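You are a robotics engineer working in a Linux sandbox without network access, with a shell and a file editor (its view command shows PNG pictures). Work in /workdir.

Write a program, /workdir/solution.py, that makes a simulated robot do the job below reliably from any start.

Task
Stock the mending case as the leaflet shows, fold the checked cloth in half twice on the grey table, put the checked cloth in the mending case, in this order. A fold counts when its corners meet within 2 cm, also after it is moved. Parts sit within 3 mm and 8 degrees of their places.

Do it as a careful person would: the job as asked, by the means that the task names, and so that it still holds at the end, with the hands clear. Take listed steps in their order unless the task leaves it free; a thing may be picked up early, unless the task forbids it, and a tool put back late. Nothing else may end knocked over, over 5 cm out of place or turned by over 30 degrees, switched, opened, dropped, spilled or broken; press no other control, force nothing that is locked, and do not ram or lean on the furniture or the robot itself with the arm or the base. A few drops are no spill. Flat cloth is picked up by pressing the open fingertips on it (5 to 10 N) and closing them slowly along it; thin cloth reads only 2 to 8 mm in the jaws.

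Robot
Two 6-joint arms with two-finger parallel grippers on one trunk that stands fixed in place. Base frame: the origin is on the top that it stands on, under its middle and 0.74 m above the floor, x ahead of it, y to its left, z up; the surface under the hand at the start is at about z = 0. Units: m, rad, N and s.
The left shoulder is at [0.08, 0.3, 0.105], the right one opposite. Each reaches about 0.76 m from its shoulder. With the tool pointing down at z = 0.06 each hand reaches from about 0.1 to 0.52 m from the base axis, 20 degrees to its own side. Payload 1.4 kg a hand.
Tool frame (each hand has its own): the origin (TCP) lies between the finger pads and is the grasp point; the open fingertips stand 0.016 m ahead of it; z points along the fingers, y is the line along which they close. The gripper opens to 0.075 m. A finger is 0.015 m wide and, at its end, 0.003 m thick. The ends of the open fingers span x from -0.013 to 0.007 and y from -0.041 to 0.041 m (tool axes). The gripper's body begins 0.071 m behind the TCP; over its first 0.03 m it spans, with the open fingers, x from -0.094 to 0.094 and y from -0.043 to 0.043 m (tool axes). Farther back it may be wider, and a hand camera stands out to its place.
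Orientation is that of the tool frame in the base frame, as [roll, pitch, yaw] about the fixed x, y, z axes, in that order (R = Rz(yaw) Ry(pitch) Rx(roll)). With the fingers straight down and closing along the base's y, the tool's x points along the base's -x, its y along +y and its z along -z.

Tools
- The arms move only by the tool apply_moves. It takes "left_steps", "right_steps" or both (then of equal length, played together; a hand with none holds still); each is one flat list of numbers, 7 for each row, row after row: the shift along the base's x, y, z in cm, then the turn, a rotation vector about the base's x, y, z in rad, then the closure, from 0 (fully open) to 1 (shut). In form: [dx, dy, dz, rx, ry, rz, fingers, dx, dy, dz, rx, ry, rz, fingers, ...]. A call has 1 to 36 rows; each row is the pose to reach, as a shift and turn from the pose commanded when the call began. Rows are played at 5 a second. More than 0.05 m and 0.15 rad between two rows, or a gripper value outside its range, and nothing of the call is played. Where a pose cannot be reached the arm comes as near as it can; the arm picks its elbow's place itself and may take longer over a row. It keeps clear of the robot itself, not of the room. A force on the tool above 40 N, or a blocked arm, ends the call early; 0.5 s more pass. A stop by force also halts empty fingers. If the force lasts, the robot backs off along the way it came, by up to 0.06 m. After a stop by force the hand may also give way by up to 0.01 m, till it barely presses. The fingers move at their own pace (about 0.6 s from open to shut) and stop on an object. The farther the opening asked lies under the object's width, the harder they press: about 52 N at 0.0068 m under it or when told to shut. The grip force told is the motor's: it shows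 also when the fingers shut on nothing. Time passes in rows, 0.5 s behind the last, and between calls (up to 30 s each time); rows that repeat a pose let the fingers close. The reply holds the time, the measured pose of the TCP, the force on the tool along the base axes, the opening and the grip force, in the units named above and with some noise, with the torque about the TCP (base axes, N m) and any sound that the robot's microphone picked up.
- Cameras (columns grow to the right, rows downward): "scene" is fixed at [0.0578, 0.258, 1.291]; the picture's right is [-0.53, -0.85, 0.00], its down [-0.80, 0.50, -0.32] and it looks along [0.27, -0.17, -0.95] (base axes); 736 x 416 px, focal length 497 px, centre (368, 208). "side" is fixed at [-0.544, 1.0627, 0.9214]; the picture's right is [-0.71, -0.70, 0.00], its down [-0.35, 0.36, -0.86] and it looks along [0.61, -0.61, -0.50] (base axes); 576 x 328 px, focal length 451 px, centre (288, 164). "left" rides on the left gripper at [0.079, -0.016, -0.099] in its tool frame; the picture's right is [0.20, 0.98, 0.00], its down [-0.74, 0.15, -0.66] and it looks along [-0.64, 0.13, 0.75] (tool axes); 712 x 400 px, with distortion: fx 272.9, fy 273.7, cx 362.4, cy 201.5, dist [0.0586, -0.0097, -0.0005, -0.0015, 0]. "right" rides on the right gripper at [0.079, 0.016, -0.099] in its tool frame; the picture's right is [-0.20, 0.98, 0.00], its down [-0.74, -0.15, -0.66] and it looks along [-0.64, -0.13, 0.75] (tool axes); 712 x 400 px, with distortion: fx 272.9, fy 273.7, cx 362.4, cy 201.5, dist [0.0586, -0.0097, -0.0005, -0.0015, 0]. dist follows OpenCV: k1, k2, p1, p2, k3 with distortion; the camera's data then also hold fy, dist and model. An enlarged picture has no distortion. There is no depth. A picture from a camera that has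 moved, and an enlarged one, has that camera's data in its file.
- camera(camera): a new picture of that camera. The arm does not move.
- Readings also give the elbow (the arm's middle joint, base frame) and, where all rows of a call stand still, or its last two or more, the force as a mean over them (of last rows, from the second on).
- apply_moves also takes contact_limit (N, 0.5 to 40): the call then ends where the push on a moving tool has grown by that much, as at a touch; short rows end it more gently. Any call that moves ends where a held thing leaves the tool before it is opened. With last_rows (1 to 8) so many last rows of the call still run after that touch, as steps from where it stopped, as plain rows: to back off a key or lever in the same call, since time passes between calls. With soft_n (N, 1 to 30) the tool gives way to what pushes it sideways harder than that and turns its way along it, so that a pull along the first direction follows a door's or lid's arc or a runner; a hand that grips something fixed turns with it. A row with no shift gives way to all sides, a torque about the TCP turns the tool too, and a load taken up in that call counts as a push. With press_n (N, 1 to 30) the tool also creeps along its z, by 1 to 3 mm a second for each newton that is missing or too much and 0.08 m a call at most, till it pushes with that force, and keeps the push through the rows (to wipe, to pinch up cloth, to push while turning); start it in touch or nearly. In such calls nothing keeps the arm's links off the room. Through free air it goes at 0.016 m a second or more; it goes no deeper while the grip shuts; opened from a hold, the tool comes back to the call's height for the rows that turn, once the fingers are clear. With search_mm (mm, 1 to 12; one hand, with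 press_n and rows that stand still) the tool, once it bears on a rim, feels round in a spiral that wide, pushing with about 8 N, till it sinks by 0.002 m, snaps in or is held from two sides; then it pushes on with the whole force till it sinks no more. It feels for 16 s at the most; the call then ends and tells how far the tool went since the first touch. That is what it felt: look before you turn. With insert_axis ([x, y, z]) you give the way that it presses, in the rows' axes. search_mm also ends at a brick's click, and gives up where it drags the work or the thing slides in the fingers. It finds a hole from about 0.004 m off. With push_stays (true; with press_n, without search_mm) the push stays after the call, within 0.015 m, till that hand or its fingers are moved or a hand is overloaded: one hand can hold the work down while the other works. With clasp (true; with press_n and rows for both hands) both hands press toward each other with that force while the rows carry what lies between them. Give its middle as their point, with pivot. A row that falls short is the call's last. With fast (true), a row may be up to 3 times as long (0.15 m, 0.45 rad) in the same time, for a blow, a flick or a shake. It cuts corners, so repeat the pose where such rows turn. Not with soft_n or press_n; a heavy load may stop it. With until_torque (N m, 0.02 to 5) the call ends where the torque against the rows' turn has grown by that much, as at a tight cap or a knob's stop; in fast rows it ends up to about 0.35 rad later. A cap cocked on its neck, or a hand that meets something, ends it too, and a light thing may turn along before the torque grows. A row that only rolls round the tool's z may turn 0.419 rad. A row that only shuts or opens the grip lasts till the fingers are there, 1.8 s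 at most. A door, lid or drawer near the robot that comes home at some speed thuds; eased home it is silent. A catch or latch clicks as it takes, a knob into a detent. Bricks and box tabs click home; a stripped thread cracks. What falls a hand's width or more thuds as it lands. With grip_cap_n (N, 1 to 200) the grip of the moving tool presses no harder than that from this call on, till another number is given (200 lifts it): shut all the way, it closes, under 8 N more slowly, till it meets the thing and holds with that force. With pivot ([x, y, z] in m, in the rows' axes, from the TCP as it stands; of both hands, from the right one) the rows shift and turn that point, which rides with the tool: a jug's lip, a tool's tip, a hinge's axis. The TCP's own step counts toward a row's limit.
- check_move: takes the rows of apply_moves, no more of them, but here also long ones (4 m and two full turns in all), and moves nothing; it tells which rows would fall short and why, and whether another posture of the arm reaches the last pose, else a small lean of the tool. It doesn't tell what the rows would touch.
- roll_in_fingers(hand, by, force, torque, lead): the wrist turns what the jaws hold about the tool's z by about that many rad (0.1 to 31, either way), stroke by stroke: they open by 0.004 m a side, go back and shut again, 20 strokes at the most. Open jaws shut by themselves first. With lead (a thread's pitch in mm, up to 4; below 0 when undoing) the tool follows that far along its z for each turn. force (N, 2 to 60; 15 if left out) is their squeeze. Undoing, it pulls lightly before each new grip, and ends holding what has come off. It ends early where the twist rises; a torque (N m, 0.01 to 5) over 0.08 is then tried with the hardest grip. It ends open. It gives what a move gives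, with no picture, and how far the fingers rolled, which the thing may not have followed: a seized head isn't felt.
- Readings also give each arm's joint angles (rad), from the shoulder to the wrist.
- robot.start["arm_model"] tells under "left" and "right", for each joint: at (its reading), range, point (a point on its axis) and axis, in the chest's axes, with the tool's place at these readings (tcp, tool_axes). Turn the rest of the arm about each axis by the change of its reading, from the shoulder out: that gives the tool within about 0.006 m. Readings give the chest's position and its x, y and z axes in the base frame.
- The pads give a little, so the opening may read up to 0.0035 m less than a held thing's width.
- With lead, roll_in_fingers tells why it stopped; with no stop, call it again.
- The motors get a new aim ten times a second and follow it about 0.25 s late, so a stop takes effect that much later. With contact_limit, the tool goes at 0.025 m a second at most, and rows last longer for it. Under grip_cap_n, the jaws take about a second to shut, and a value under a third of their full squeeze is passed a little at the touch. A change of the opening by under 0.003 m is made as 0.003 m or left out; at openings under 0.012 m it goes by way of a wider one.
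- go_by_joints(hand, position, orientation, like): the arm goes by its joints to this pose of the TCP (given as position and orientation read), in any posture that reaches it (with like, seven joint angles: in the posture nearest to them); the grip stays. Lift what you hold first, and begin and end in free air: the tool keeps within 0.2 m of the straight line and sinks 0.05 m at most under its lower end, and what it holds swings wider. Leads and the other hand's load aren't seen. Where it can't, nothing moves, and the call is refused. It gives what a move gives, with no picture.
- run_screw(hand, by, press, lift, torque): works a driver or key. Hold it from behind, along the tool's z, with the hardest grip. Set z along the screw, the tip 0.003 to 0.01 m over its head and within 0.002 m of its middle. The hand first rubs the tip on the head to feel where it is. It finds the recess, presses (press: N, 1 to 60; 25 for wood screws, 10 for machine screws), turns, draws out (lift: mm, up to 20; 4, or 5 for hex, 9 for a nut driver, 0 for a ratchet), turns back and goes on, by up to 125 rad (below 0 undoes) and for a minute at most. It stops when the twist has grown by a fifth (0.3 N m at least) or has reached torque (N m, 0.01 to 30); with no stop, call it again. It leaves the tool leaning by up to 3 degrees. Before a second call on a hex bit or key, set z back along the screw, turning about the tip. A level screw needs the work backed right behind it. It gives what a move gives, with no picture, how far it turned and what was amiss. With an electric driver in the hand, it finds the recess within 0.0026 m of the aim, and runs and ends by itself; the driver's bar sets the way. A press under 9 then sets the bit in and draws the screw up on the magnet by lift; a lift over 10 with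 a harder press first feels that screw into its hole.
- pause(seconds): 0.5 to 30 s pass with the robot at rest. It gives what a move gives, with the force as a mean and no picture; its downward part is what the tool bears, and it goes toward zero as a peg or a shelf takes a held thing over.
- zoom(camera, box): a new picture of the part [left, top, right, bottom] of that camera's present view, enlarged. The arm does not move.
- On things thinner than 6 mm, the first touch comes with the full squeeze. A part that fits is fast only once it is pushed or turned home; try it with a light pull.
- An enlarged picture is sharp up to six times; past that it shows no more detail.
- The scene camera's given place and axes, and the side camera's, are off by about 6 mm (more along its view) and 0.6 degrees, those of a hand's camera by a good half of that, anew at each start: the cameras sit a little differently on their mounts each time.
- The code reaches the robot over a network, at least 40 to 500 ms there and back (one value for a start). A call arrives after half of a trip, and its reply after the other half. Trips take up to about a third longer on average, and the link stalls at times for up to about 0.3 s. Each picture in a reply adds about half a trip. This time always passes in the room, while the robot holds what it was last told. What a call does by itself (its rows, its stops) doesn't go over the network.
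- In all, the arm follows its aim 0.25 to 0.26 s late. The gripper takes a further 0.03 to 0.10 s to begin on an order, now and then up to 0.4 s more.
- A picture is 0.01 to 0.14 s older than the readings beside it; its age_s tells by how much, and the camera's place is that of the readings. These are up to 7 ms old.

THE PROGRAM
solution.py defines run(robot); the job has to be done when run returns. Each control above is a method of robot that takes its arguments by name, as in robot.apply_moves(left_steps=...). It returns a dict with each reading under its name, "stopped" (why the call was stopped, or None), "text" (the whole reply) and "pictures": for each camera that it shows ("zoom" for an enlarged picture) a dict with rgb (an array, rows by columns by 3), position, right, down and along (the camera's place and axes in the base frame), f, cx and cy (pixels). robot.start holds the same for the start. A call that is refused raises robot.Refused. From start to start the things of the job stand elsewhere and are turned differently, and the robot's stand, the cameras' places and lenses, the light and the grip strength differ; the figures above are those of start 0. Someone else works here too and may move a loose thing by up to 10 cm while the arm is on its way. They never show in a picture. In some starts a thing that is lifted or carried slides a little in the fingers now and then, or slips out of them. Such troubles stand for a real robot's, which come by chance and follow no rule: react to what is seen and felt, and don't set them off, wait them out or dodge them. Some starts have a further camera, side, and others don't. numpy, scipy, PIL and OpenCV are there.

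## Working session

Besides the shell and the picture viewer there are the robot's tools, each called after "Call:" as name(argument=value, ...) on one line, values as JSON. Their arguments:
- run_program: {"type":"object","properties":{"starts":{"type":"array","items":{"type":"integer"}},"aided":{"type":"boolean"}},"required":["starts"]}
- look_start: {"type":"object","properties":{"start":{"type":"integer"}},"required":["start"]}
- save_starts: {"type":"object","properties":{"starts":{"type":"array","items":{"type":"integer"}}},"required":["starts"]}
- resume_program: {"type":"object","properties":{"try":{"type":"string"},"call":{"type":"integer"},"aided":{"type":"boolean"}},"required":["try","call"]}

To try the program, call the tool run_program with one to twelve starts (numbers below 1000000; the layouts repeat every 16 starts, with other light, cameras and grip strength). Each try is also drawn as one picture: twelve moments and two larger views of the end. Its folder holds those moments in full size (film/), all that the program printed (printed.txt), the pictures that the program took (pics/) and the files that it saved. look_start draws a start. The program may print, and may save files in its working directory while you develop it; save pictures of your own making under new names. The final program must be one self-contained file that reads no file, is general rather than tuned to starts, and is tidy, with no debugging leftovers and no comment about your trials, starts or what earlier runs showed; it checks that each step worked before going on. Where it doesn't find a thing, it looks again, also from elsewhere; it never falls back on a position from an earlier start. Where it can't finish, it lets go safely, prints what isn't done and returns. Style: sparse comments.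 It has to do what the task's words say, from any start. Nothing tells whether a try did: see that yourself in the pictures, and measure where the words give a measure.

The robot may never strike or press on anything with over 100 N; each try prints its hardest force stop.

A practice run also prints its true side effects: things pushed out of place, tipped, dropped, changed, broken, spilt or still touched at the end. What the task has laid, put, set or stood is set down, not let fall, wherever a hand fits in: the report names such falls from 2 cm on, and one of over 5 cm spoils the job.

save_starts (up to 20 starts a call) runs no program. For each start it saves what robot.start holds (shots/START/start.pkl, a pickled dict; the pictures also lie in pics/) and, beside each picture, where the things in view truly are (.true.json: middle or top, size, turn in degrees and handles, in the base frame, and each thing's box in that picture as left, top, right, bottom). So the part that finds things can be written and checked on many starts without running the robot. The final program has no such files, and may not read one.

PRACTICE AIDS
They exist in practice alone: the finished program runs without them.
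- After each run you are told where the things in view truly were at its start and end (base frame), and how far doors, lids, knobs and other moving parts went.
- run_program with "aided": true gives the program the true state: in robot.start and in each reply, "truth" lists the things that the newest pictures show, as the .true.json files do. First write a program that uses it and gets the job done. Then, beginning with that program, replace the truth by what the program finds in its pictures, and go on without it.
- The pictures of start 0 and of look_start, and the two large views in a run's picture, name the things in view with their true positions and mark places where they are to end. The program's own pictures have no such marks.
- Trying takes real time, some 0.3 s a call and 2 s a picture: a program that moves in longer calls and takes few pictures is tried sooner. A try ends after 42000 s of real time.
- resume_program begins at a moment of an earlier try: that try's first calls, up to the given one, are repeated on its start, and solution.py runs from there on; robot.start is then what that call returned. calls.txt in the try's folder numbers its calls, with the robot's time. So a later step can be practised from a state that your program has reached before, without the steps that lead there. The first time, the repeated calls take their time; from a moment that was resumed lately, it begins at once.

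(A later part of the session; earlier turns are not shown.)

```bash
cd /workdir && echo "B: 6 9 29 61 93 189"; python3 f18.py 178_; python3 f13.py 178_ v | cut -d'|' -f2 | tr '\n' ';'; grep -l "pushed.*True" runs/178*/log.txt; python3 vw.py "dev_look:l:1:.05,0,.7 dev_look:r:1:.25,0,.7 dev_look:l:3:.05,0,.7 dev_look:r:3:.25,0,.7 dev_look:l:4:.2,0,.7 dev_look:r:4:.1,0,.7 dev_step:l:0:.25,0,.7 dev_step:r:0:.05,0,.7" $(python3 f18.py 178_ | cut -c1-8)
```

```text
B: 6 9 29 61 93 189
178/45   3-0:-12,-1  c0-t:14,-31  g1.9 n1 h0:-4,-12,11  h3:-5,-26,20  L:18,36,13  l -4 o:5,5,14     -2,1,14     F:-1,0,12    -3,-1,10   M12 14
178/189  3-0:-11,-1  c0-t:15,-29  g2.2 n1 h0:-2,-11,7   h3:-5,-27,19  L:14,40,13  l -9 o:2,12,12    -6,0,14     F:-4,0,10    -6,-2,10   M13 12
178/61   3-0:-12,-2  c0-t:15,-26  g3.0 n1 h0:-3,-21,11  h3:-7,-28,12  L:22,34,14  l -9 o:0,14,20    -4,0,12     F:-4,10,6    -4,0,6     M13 13
178/29   3-0:-11,-2  c0-t:11,-31  g2.1 n1 h0:-3,-16,8   h3:-5,-31,19  L:16,44,14  l -7 o:2,12,14    -5,6,18     F:0,2,12     -6,2,12    M14 15
178/93   3-0:-13,-1  c0-t:14,-29  g2.3 n1 h0:-1,-20,12  h3:-6,-28,17  L:10,39,12  l -8 o:2,8,10     -6,2,14     F:0,1,10     -6,-2,10   M14 15
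178/9    3-0:-10,-3  c0-t:14,-28  g2.0 n1 h0:-3,-12,7   h3:-7,-27,21  L:14,39,11  l -5 o:2,11,12    -6,4,18     F:-5,4,10    -7,-2,10   M15 14
178/77   3-0:-15,0   c0-t:14,-28  g2.2 n1 h0:-5,-20,13  h3:-10,-30,17 L:19,36,14  l -7 o:-10,6,5    -8,-6,8     F:-9,-3,6    -7,-7,6    M15 17
178/109  3-0:-11,8   c0-t:14,-32  g2.7 n1 h0:-2,-16,10  h3:1,-27,21   L:18,41,14  l -4 o:6,12,14    0,5,18      F:4,6,14     -2,2,14    M16 17
178/6    3-0:-14,0   c0-t:16,-29  g3.2 n1 h0:7,-20,11   h3:9,-21,9    L:19,34,16  l-11 o:3,10,17    -4,4,17     F:-8,10,8    -6,0,13    M19 23
178/2    3-0:-14,-6  c0-t:9,-34   g2.2 n1 h0:-1,-29,14  h3:-6,-39,13  L:20,44,14  l -6 o:13,3,12    7,-3,13     F:13,-1,10   8,-6,10    M19 24
178/13   3-0:-12,1   c0-t:13,-31  g2.8 n1 h0:-1,-19,10  h3:-4,-27,19  L:22,40,14  l -5 o:20,7,15    -2,2,14     F:18,3,10    -2,0,8     M21 23
178/0    3-0:-13,0   c0-t:16,-27  g2.4 n1 h0:2,-24,3    h3:-7,-11,21  L:20,32,14  l -4 o:17,2,10    -11,-2,10   F:15,-2,11   -12,-2,8   M27 26
 22,-8,8 -4,0,8 0,4,0 M26 ; 8,7,12 0,5,14 -4,1,0 M16 ; 18,-8,8 1,2,6 2,2,0 M22 ; 0,2,10 -4,2,9 -2,0,1 M12 ; 16,-2,12 8,-4,12 -6,0,0 M24 ; 3,2,14 -4,4,12 -4,1,0 M15 ; 6,2,12 0,2,10 -2,0,0 M13 ; -10,14,8 -6,4,12 -2,4,0 M23 ; -4,8,8 -4,4,6 0,2,0 M13 ; -6,-12,8 -8,-4,2 -3,2,0 M16 ; 1,5,12 -5,2,10 -4,0,0 M14 ; 6,0,12 -5,0,10 -4,0,0 M14 ;12 mean [1.6 2.5 9.9] [-4.2 -1.6  9.6] [-2.6 -0.9  0.5] sd [8.6 4.1 2.2] [4.5 2.6 2.3] [1.2 1.3 0.4] M 12 13 13 13 14 14 14 15 18 19 20 27;12 mean [ 4.9  0.6 10.2] [-2.5  1.2  9.2] [-2.5  1.6  0.5] sd [9.2 7.2 2. ] [4.1 3.  3.2] [2.  1.4 0.2] M 12 13 13 14 14 15 16 16 22 23 24 26;soft fail 0.34, with shift (-3, 1) 0.32;
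```

View /workdir/v/a.png

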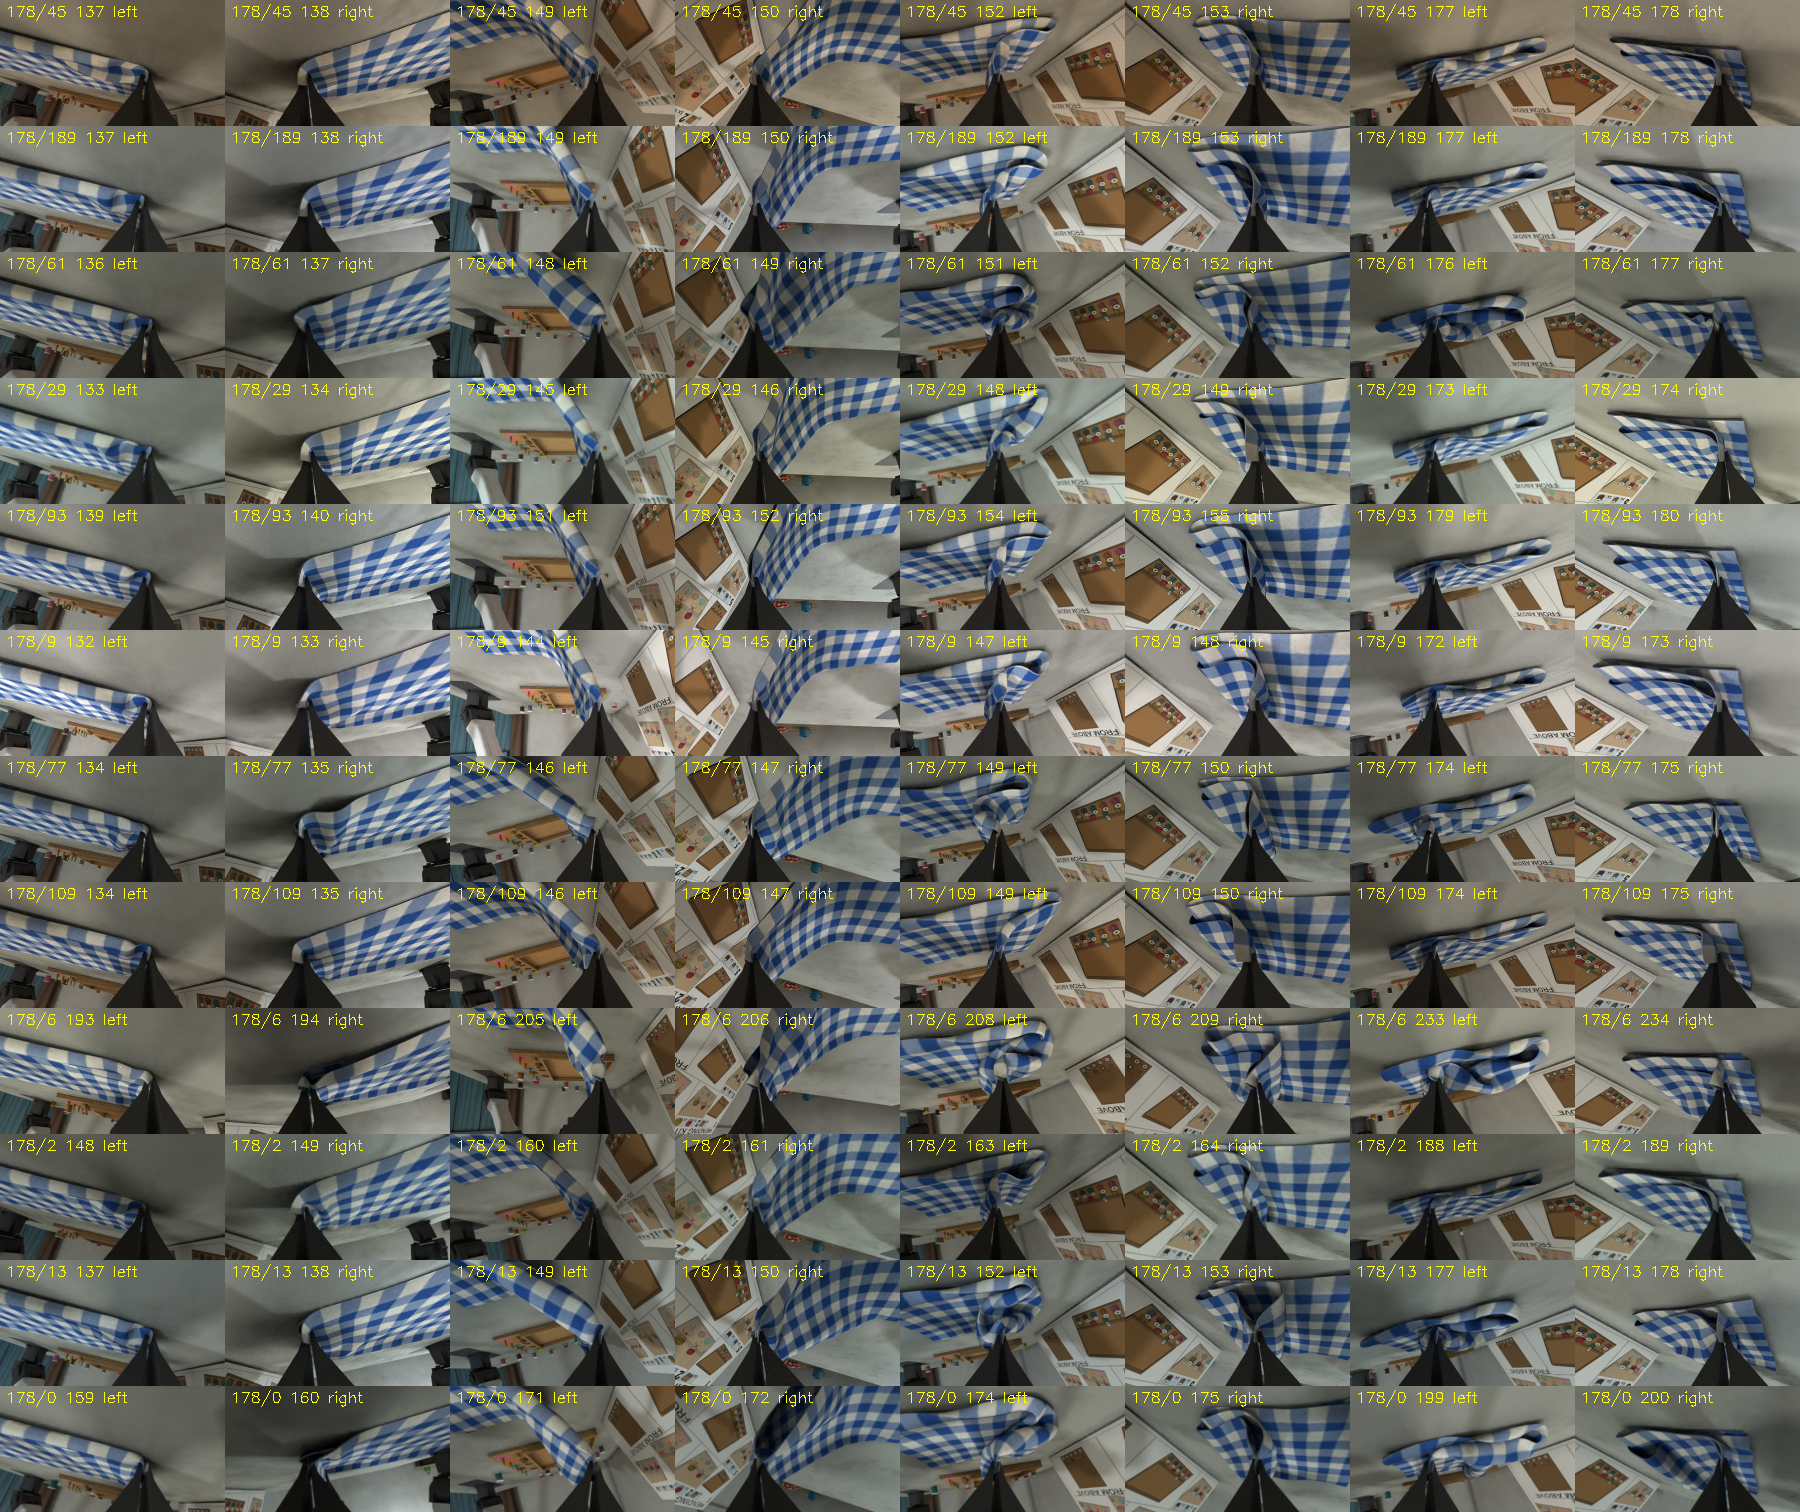

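```bash
cd /workdir && grep -H "splays" runs/17[4-8]_*/log.txt | grep " 0.6 " | awk '{printf "%s:%s ",substr($1,6,12),$5}' | sed 's/_start/\//g;s/\/l[a-z]*:/:/g'; python3 - <<'EOF'
import re
s=open('vm.py').read().replace("d['name']} M","d['name']} M"); open('vm.py','w').write(s)
EOF
python3 vm.py 178_ dev_look:l:3:0,0,.62 4
```

```text
174/15/:0.63 174/324:0.55 174/420:0.55 175/326:0.55 175/408:0.55 175/409:0.55 175/411:0.55 175/417:0.55 175/430:0.63 175/451:0.55 175/462:0.55 175/468:0.55 175/486:0.55 176/322:0.55 176/407:0.55 176/408:0.55 176/415:0.71 176/429:0.55 176/430:0.71 176/437:0.63 176/443:0.55 176/453:0.63 176/466:0.55 176/490:0.55 176/494:0.75 177/407:0.55 177/415:0.79 177/415:0.67 177/415:0.63 177/415:0.63 177/415:0.71 177/500:0.55 177/501:0.67 177/502:0.59 177/503:0.55 177/504:0.55 177/505:0.55 177/506:0.55 177/507:0.55 177/508:0.79 177/508:0.67 177/508:0.67 177/509:0.55 178/0:0.75 178/109:0.55 178/13/:0.55 178/189:0.55 178/2:0.55 178/29/:0.55 178/45/:0.55 178/6:0.59 178/61/:0.55 178/77/:0.55 178/9:0.55 178/93/:0.55 
```

View /workdir/v/a.png

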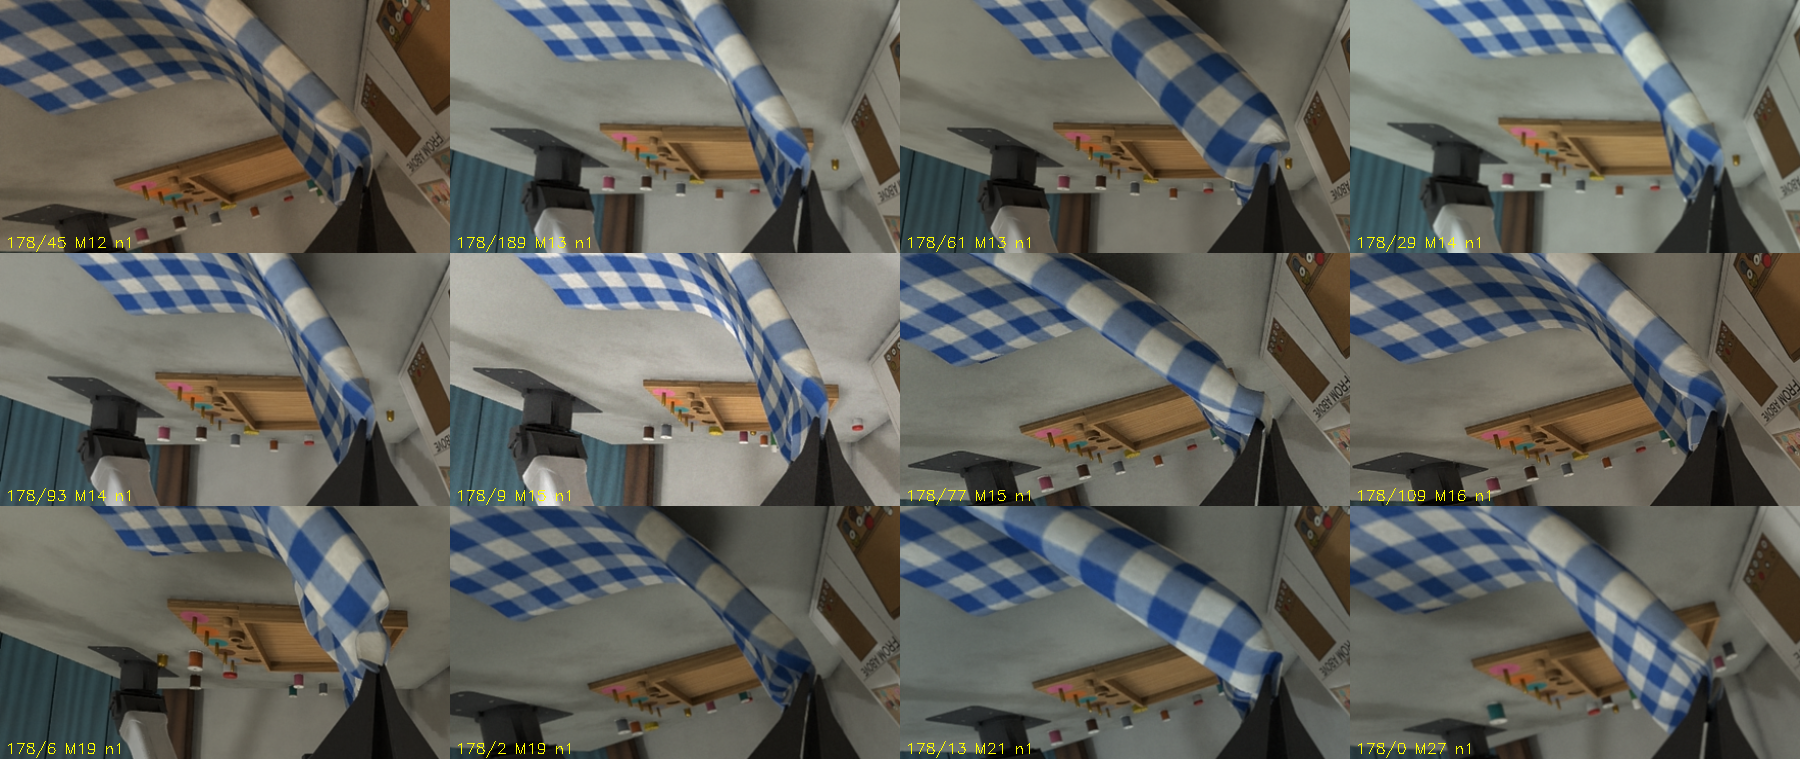

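```bash
cd /workdir && python3 vm.py 178_ dev_look:l:0:.31,.19,.32 6 && cp v/a.png v/b.png && python3 vm.py 178_ dev_look:l:1:.31,.19,.32 6 && cp v/a.png v/c.png && python3 vm.py 178_ dev_look:l:2:.25,.1,.42 6 && python3 -c "
import cv2,numpy as np
a,b,c=[cv2.imread(f'v/{n}.png') for n in 'bca']; h=len(a)//2
cv2.imwrite('v/a.png',np.vstack([a[:h],b[:h],c[:h],a[h:],b[h:],c[h:]]))"; python3 - <<'EOF'
import f18,re
for d in sorted(f18.load('178_'),key=lambda d:f18.M(d['fold'])):
    N=d['N']; p,l,s=[N[k][0] for k in('pressed','loaded','shut')]
    import numpy as np
    u=(p[0]-p[1])[:2]; u/=np.linalg.norm(u); R=np.array([u,[-u[1],u[0]]])
    print(d['name'],(R@(p[4]-p[0])[:2]).round(),p[4][2],s[4]-p[4],d['gap'][0][0],re.findall(r'width (\S+)',d['text']))
EOF
```

```text
178/45 [-17. 143.] 1.0 [-18.  -5.   1.] 2.9 ['150.1']
178/189 [-19. 144.] 1.0 [-14.  -2.   0.] 2.7 ['147.0']
178/61 [-18. 143.] 2.0 [-15.  -2.   1.] 2.4 ['151.2']
178/29 [-19. 145.] -2.0 [-16.  -1.   0.] 2.9 ['149.0']
178/93 [-19. 144.] -1.0 [-12.  -2.   1.] 2.3 ['149.5']
178/9 [-22. 143.] -1.0 [-13.  -3.   1.] 2.4 ['149.6']
178/77 [-16. 141.] 2.0 [-14.  -4.   2.] 3.8 ['150.6']
178/109 [-20. 144.] 3.0 [-15.  -3.   0.] 2.7 ['148.8']
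178/6 [-15. 143.] 1.0 [-9. -4.  2.] 2.0 ['150.7']
178/2 [-18. 147.] 1.0 [-15.  -3.   0.] 2.5 ['144.1']
178/13 [-22. 143.] 2.0 [-16.  -4.   2.] 3.2 ['153.9']
178/0 [-21. 142.] 2.0 [-18.  -7.   1.] 3.4 ['161.3']
```

View /workdir/v/a.png

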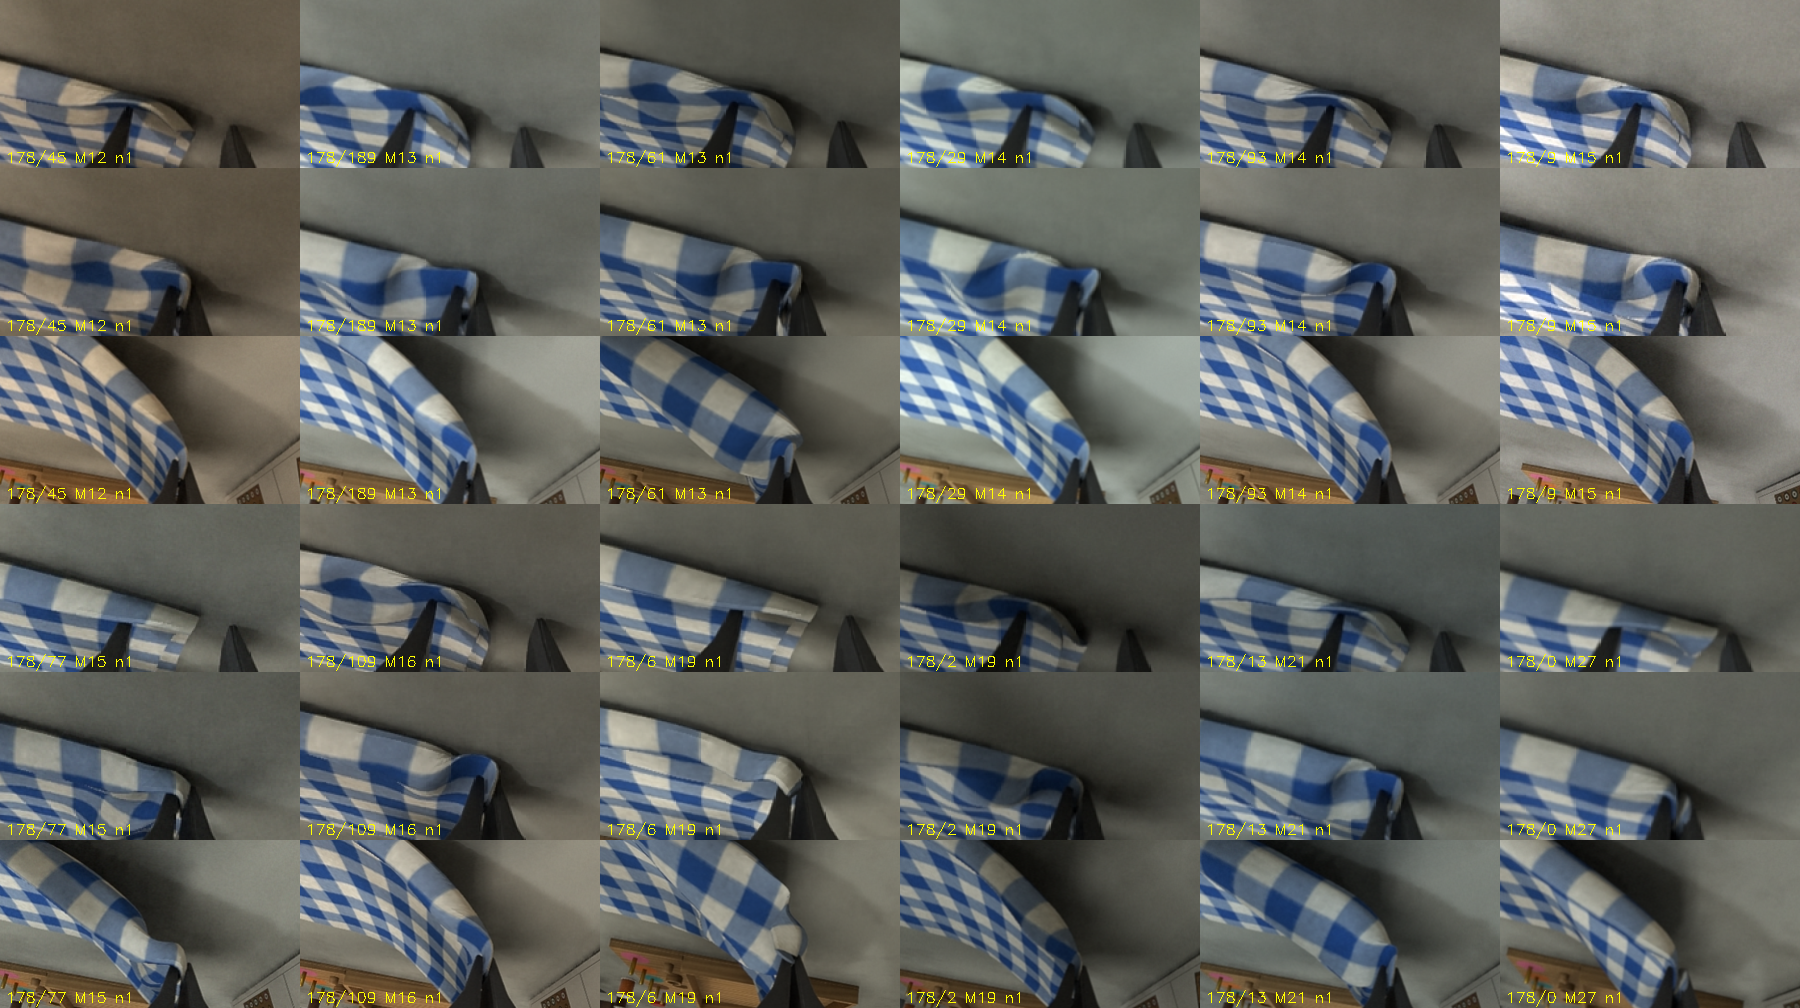

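```bash
cd /workdir && cat > t109.py <<'EOF'
import f18,re,sys,numpy as np
R=[]
for d in f18.load(sys.argv[1]):
    N=d['N']; p=N['pressed'][0]; w=re.findall(r'NOTE width (\S+)',d['text'])
    if not w or len(d['gap'])>1: continue
    u=(p[0]-p[1])[:2]; u/=np.linalg.norm(u); Q=np.array([u,[-u[1],u[0]]]); a=Q@(p[4]-p[0])[:2]
    R.append((a[1]-float(w[0]),float(w[0]),a[1],a[0],f18.M(d['fold']),float(re.findall(r'splays \S+ (\S+)',d['all'])[-1]),(Q@(p[3]-p[0])[:2])[1],(Q@(p[2]-p[1])[:2])[1]))
R=np.array(R); np.set_printoptions(precision=1,suppress=True,linewidth=200)
for k,n in enumerate(['tip-seen','seen','tip','depth','','splay','d03y','d12y']):
    if not n: continue
    S=R[R[:,k].argsort()]; print(n)
    for c in np.array_split(S,5): print('  %.1f..%.1f'%(c[0,k],c[-1,k]),'mean %.1f'%c[:,4].mean(),*np.sort(c[:,4]).astype(int)[-9:])
print(np.corrcoef(R.T)[1].round(2))
EOF
python3 t109.py '1(6[0-9]|7[0-14-8])_'
```

```text
tip-seen
  -25.1..-13.7 mean 16.0 15 15 16 16 17 18 18 27 28
  -13.5..-10.3 mean 20.7 19 20 21 21 23 23 32 35 47
  -10.0..-7.4 mean 17.8 16 16 18 19 20 23 25 27 29
  -7.3..-5.0 mean 14.2 14 14 14 14 15 15 16 19 19
  -5.0..3.0 mean 16.6 16 16 17 19 20 21 22 22 24
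seen
  143.4..148.5 mean 15.8 14 16 16 17 19 21 22 22 24
  148.6..150.3 mean 15.5 14 14 15 15 16 19 20 23 25
  150.4..152.9 mean 16.6 16 16 17 18 18 19 19 21 27
  152.9..155.3 mean 19.7 18 19 20 20 21 23 23 29 47
  155.6..164.4 mean 18.2 16 16 17 18 19 27 28 32 35
tip
  138.4..140.8 mean 16.1 16 16 17 18 18 19 21 21 23
  140.8..142.4 mean 16.0 15 15 15 17 17 19 25 27 27
  142.5..143.3 mean 20.6 18 19 22 23 24 29 32 35 47
  143.4..144.1 mean 16.6 15 15 16 16 18 20 22 23 28
  144.1..148.3 mean 16.2 16 16 16 19 19 19 20 20 21
depth
  -26.8..-21.6 mean 18.2 17 18 19 19 20 20 27 28 35
  -21.3..-19.6 mean 16.6 15 15 16 16 19 21 21 23 27
  -19.6..-18.1 mean 15.5 14 14 15 15 15 16 16 22 32
  -18.0..-16.5 mean 15.3 14 15 16 16 17 18 19 20 22
  -16.5..-12.7 mean 20.0 19 19 21 23 23 24 25 29 47
splay
  0.6..0.6 mean 15.8 15 16 16 16 17 18 19 22 24
  0.6..0.6 mean 16.5 16 16 17 18 19 19 21 22 23
  0.6..0.6 mean 17.5 15 15 18 19 20 20 27 28 35
  0.6..0.6 mean 17.0 14 15 16 19 20 21 23 29 32
  0.6..0.8 mean 18.8 16 17 18 19 21 23 25 27 47
d03y
  -5.4..-1.5 mean 17.7 17 18 19 19 21 23 24 25 27
  -1.5..-0.4 mean 16.5 14 14 15 16 18 21 22 32 35
  -0.4..0.8 mean 16.5 16 17 17 18 19 20 20 21 29
  0.8..1.9 mean 16.6 15 16 16 18 19 19 20 23 27
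  2.0..8.8 mean 18.4 15 15 16 16 19 22 23 28 47
d12y
  -3.9..0.3 mean 17.4 14 15 16 19 21 22 24 29 35
  0.3..2.3 mean 16.8 15 15 16 19 19 20 22 27 28
  2.3..5.2 mean 15.9 14 14 16 16 17 18 23 23 32
  5.4..7.3 mean 17.2 16 16 17 19 19 20 20 25 27
  7.3..12.4 mean 18.4 17 18 18 18 19 21 21 23 47
[-0.9  1.  -0.4 -0.5  0.1  0.5  0.2  0.4]
```

```bash
cd /workdir && cat > t110.py <<'EOF'
import f18,re,sys,numpy as np
R=[]
for d in f18.load(sys.argv[1]):
    N=d['N']; p=N['pressed'][0]; e=re.findall(r'corner r see_corners 0:(\S+?),(\S+?),',d['text'])
    if not e: continue
    u=(p[0]-p[1])[:2]; u/=np.linalg.norm(u); Q=np.array([u,[-u[1],u[0]]]); a=Q@(p[0]-p[5])[:2]; e=Q@np.array(e[0],float)
    R.append((*a,*e,p[5][2],*d['fold'][0][:2],*d['fold'][1][:2],len(d['gap'])>1))
R=np.array(R,float); np.set_printoptions(precision=2,suppress=True,linewidth=200)
print('c0x c0y ex ey tz F0x F0y F3x F3y L'); print(R.mean(0),R.std(0),sep='\n'); print(np.corrcoef(R.T)[:5])
EOF
python3 t110.py '1(6[0-9]|7[0-14-8])_'; grep -n "def body_distance" -A10 src/*.py | cut -d- -f3-; grep -n "^MAST" -A1 src/*.py
```

```text
c0x c0y ex ey tz F0x F0y F3x F3y L
[ 11.57 -30.65   1.46  -1.07   2.4    1.23   1.47  -4.74  -1.05   0.07]
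[1.97 2.1  1.57 1.73 0.99 7.28 5.58 7.28 4.12 0.25]
[[ 1.    0.63  0.77  0.58 -0.65 -0.26  0.3  -0.53  0.19 -0.32]
 [ 0.63  1.    0.62  0.82 -0.57 -0.32  0.26 -0.35  0.15 -0.3 ]
 [ 0.77  0.62  1.    0.71 -0.66 -0.23  0.31 -0.36  0.24 -0.36]
 [ 0.58  0.82  0.71  1.   -0.61 -0.28  0.15 -0.24  0.06 -0.29]
 [-0.65 -0.57 -0.66 -0.61  1.    0.31 -0.25  0.37 -0.11  0.35]]
src/3_room.py:18:def body_distance(points):
    """Distance to the robot's fixed parts."""
    near = [rod_distance(points, np.array([-.015, 0, 0]), Z, .05, .1),
            rod_distance(points, np.array([-.015, 0, .05]), unit(Z - .15 * X), .04, .9)]
    near += [box_distance(points - flat(place(root)), [-.036, -.1, 0], [.036, .1, .075]) for root in ROOTS.values()]
    return np.min(near, 0)


def self_clearance(side, joints, balls):
    """Room between a hand and the robot's body, its own shoulder and its upper arm."""
    frames = links(ROOTS[side], joints)
src/5_robot.py:10:MAST = np.vstack([np.linspace([0, 0, .02, .05], [-.005, 0, .1, .04], 3),
src/5_robot.py-11-                  np.linspace([-.015, 0, .13, .035], [-.16, 0, .54, .035], 14),
```

```bash
cd /workdir && grep -n "def take_reading" -A48 src/5_robot.py | cut -d- -f2- ; grep -n "def pressing" -A10 src/5_robot.py | cut -d- -f2-;  grep -n "def settle" -A16 src/5_robot.py | cut -d- -f2-
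```

```text
77:    def take_reading(self):
        self.read_pose = pose(self.read('position'), Rotation.from_euler('xyz', self.read('orientation')).as_matrix())

    def read_joints(self):
        return backward(ROOTS[self.side], self.read_pose)

    def true_joints(self, read_pose):
        joints = backward(ROOTS[self.side], read_pose) + self.offsets
        return joints + sag(joints)

    @property
    def joints(self):
        return self.true_joints(self.read_pose)

    @property
    def tool(self):
        return forward(self.root, self.joints)

    @property
    def goal(self):
        return forward(self.root, self.true_joints(self.aim))

    @property
    def gap(self):
        return float(self.read('finger_gap'))

    @property
    def other(self):
        return self.rig.left if self is self.rig.right else self.rig.right

    def outward(self, point):
        return unit(flat(point - place(self.root)))

    def reaches(self, tools, margin=.015):
        return in_range(backward(self.root, tools) - self.offsets, margin)

    def aim_for(self, tools):
        joints = backward(self.root, np.array(tools))
        return forward(ROOTS[self.side], joints - sag(joints - sag(joints)) - self.offsets)

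    def look(self, points=None, arms=()):
        """A view from the hand camera with the hand, the mast and the given arms masked out."""
        fingers = [[[x, side * (self.gap / 2 + y), z] for x, z in FINGER for y in (0, finger_thickness(z))]
                   for side in (1, -1)]
        body = grid([-.098, 0], [-.06, .06], [-.064, -.09])
        screens = [apply(inverse(self.mount), corners) for corners in (*fingers, body)]
        frame = self.tool @ self.mount
        view, given = self.camera.take(frame, screens + outlines(frame, arms), points)
        self.read_pose = given @ inverse(self.given_mount)
233:    def pressing(self, tool, force, push=0 * Z):
        """The pose to command so that the soft joints press the fingertips down with this force, and push them aside."""
        joints = backward(self.root, tool)
        levers = (tip(forward(self.root, joints + 1e-4 * np.eye(6))) - tip(tool)) / 1e-4
        return forward(self.root, joints + levers @ (push - force * Z) / STIFFNESS)

    def leaning(self, tools):
        """The poses, smoothly leant outward about the fingertips where they are out of reach."""
        leans, rows = np.arange(0, 1.2, .03), np.arange(len(tools))
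        axes = np.cross(self.outward(tip(np.array(tools))), Z)
        needed = np.array([leans[self.reaches(swung(tool, np.outer(leans, axis)), .04).argmax()]
229:    def settle(self, end, step=.015):
        way = line(self.goal, end, step)
        self.quiver(way + [end] * 8, np.r_[np.zeros(len(way)), np.linspace(1.9, .5, 8)])

    def pressing(self, tool, force, push=0 * Z):
        """The pose to command so that the soft joints press the fingertips down with this force, and push them aside."""
        joints = backward(self.root, tool)
        levers = (tip(forward(self.root, joints + 1e-4 * np.eye(6))) - tip(tool)) / 1e-4
        return forward(self.root, joints + levers @ (push - force * Z) / STIFFNESS)

    def leaning(self, tools):
        """The poses, smoothly leant outward about the fingertips where they are out of reach."""
        leans, rows = np.arange(0, 1.2, .03), np.arange(len(tools))
        axes = np.cross(self.outward(tip(np.array(tools))), Z)
        needed = np.array([leans[self.reaches(swung(tool, np.outer(leans, axis)), .04).argmax()]
                           for tool, axis in zip(tools, axes)])
        needed = (needed - .05 * abs(rows[:, None] - rows)).max(1)
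```

```bash
cd /workdir && ls && wc -l src/*.py && cat x/var.py x/c20.py x/full.py
```

```text
build.py
bx.py
cg
cg2
cl.py
cs
devlib.py
dims.py
e.py
ed.py
el.py
f10.py
f11.py
f12.py
f13.py
f14.py
f15.py
f16.py
f17.py
f18.py
f2.py
f3.py
f4.py
f5.py
f6.py
f7.py
f8.py
f9.py
g1
h1
lc
lf
lg
ln
lp.py
ls2
mkvar.py
mock.py
mont.py
nw
old
ov.py
p2.py
pics
plot.py
pm.py
rb.py
rigs
runs
shots
sm.py
solution.py
src
start0
sv.py
t.py
t1.py
t10.py
t100.py
t101.py
t102.py
t103.py
t104.py
t105.py
t106.py
t107.py
t108.py
t109.py
t11.py
t110.py
t12.py
t13.py
t14.py
t15.py
t16.py
t17.py
t18.py
t19.py
t2.py
t20.py
t21.py
t22.py
t23.py
t24.py
t25.py
t26.py
t27.py
t28.py
t29.py
t3.py
t30.py
t31.py
t32.py
t33.py
t34.py
t4.py
t40.py
t41.py
t42.py
t43.py
t44.py
t45.py
t46.py
t5.py
t6.py
t60.py
t61.py
t62.py
t63.py
t64.py
t65.py
t66.py
t67.py
t68.py
t69.py
t7.py
t70.py
t71.py
t72.py
t73.py
t74.py
t75.py
t76.py
t77.py
t78.py
t79.py
t8.py
t80.py
t81.py
t82.py
t83.py
t84.py
t85.py
t86.py
t87.py
t88.py
t89.py
t9.py
t90.py
t91.py
t92.py
t93.py
t94.py
t95.py
t96.py
t97.py
t98.py
t99.py
tt.py
v
vm.py
vv.py
vw.py
wv.py
wv2.py
wv3.py
wz.py
x
   203 src/1_geometry.py
   298 src/2_vision.py
   146 src/3_room.py
   294 src/4_parts.py
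   520 src/5_robot.py
   408 src/6_stock.py
   665 src/7_cloth.py
    22 src/8_run.py
   108 src/dev_hooks.py
  2664 total
A=dict(look=1,stow=1); B=dict(look=1,stow=1,FORCE=14,HIGH=((-.17,.12,.1),(-.17,.17,.2)),DOWN=((-.14,.11,.15),(-.085,.05,.35)))
VAR={n:(A,B)[i%2] for i,n in enumerate([0,6,2,9,13,29,45,61,77,93,109,189])}

def run(robot):
  try:
    n,rig=ready(robot); T.update(VAR.get(n,{})); dev('VAR',VAR.get(n))
    T.update(now=1,room=1); virtual_parts(rig); f=Folder(rig)
    [setattr(SecondFold,k,v) for k,v in T.items() if k.isupper()]; [setattr(FirstFold,k[2:],v) for k,v in T.items() if k[:2]=='f_']
    f.persist(f.fold_twice)
    if 'fake' in T:
        room=rig.room; motion=f.tray@planar(np.array(T['fake']))@inverse(f.tray)
        for p in room.parts: p.foot=apply(motion,p.foot)
        dev('FAKE',place(room.case)); room.case=motion@room.case
        old=Folder.watch_case; count=[0]
        def watch(s):
            count[0]+=1
            if count[0]>=T['when']: old(s)
        Folder.watch_case=watch
    T.get("stow") and f.persist(f.stow); dev('END',place(rig.room.case))
  except Exception as e: dev('CRASH',repr(e),[(x.name,x.lineno) for x in traceback.extract_tb(e.__traceback__)])
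T.update(now=1)
```

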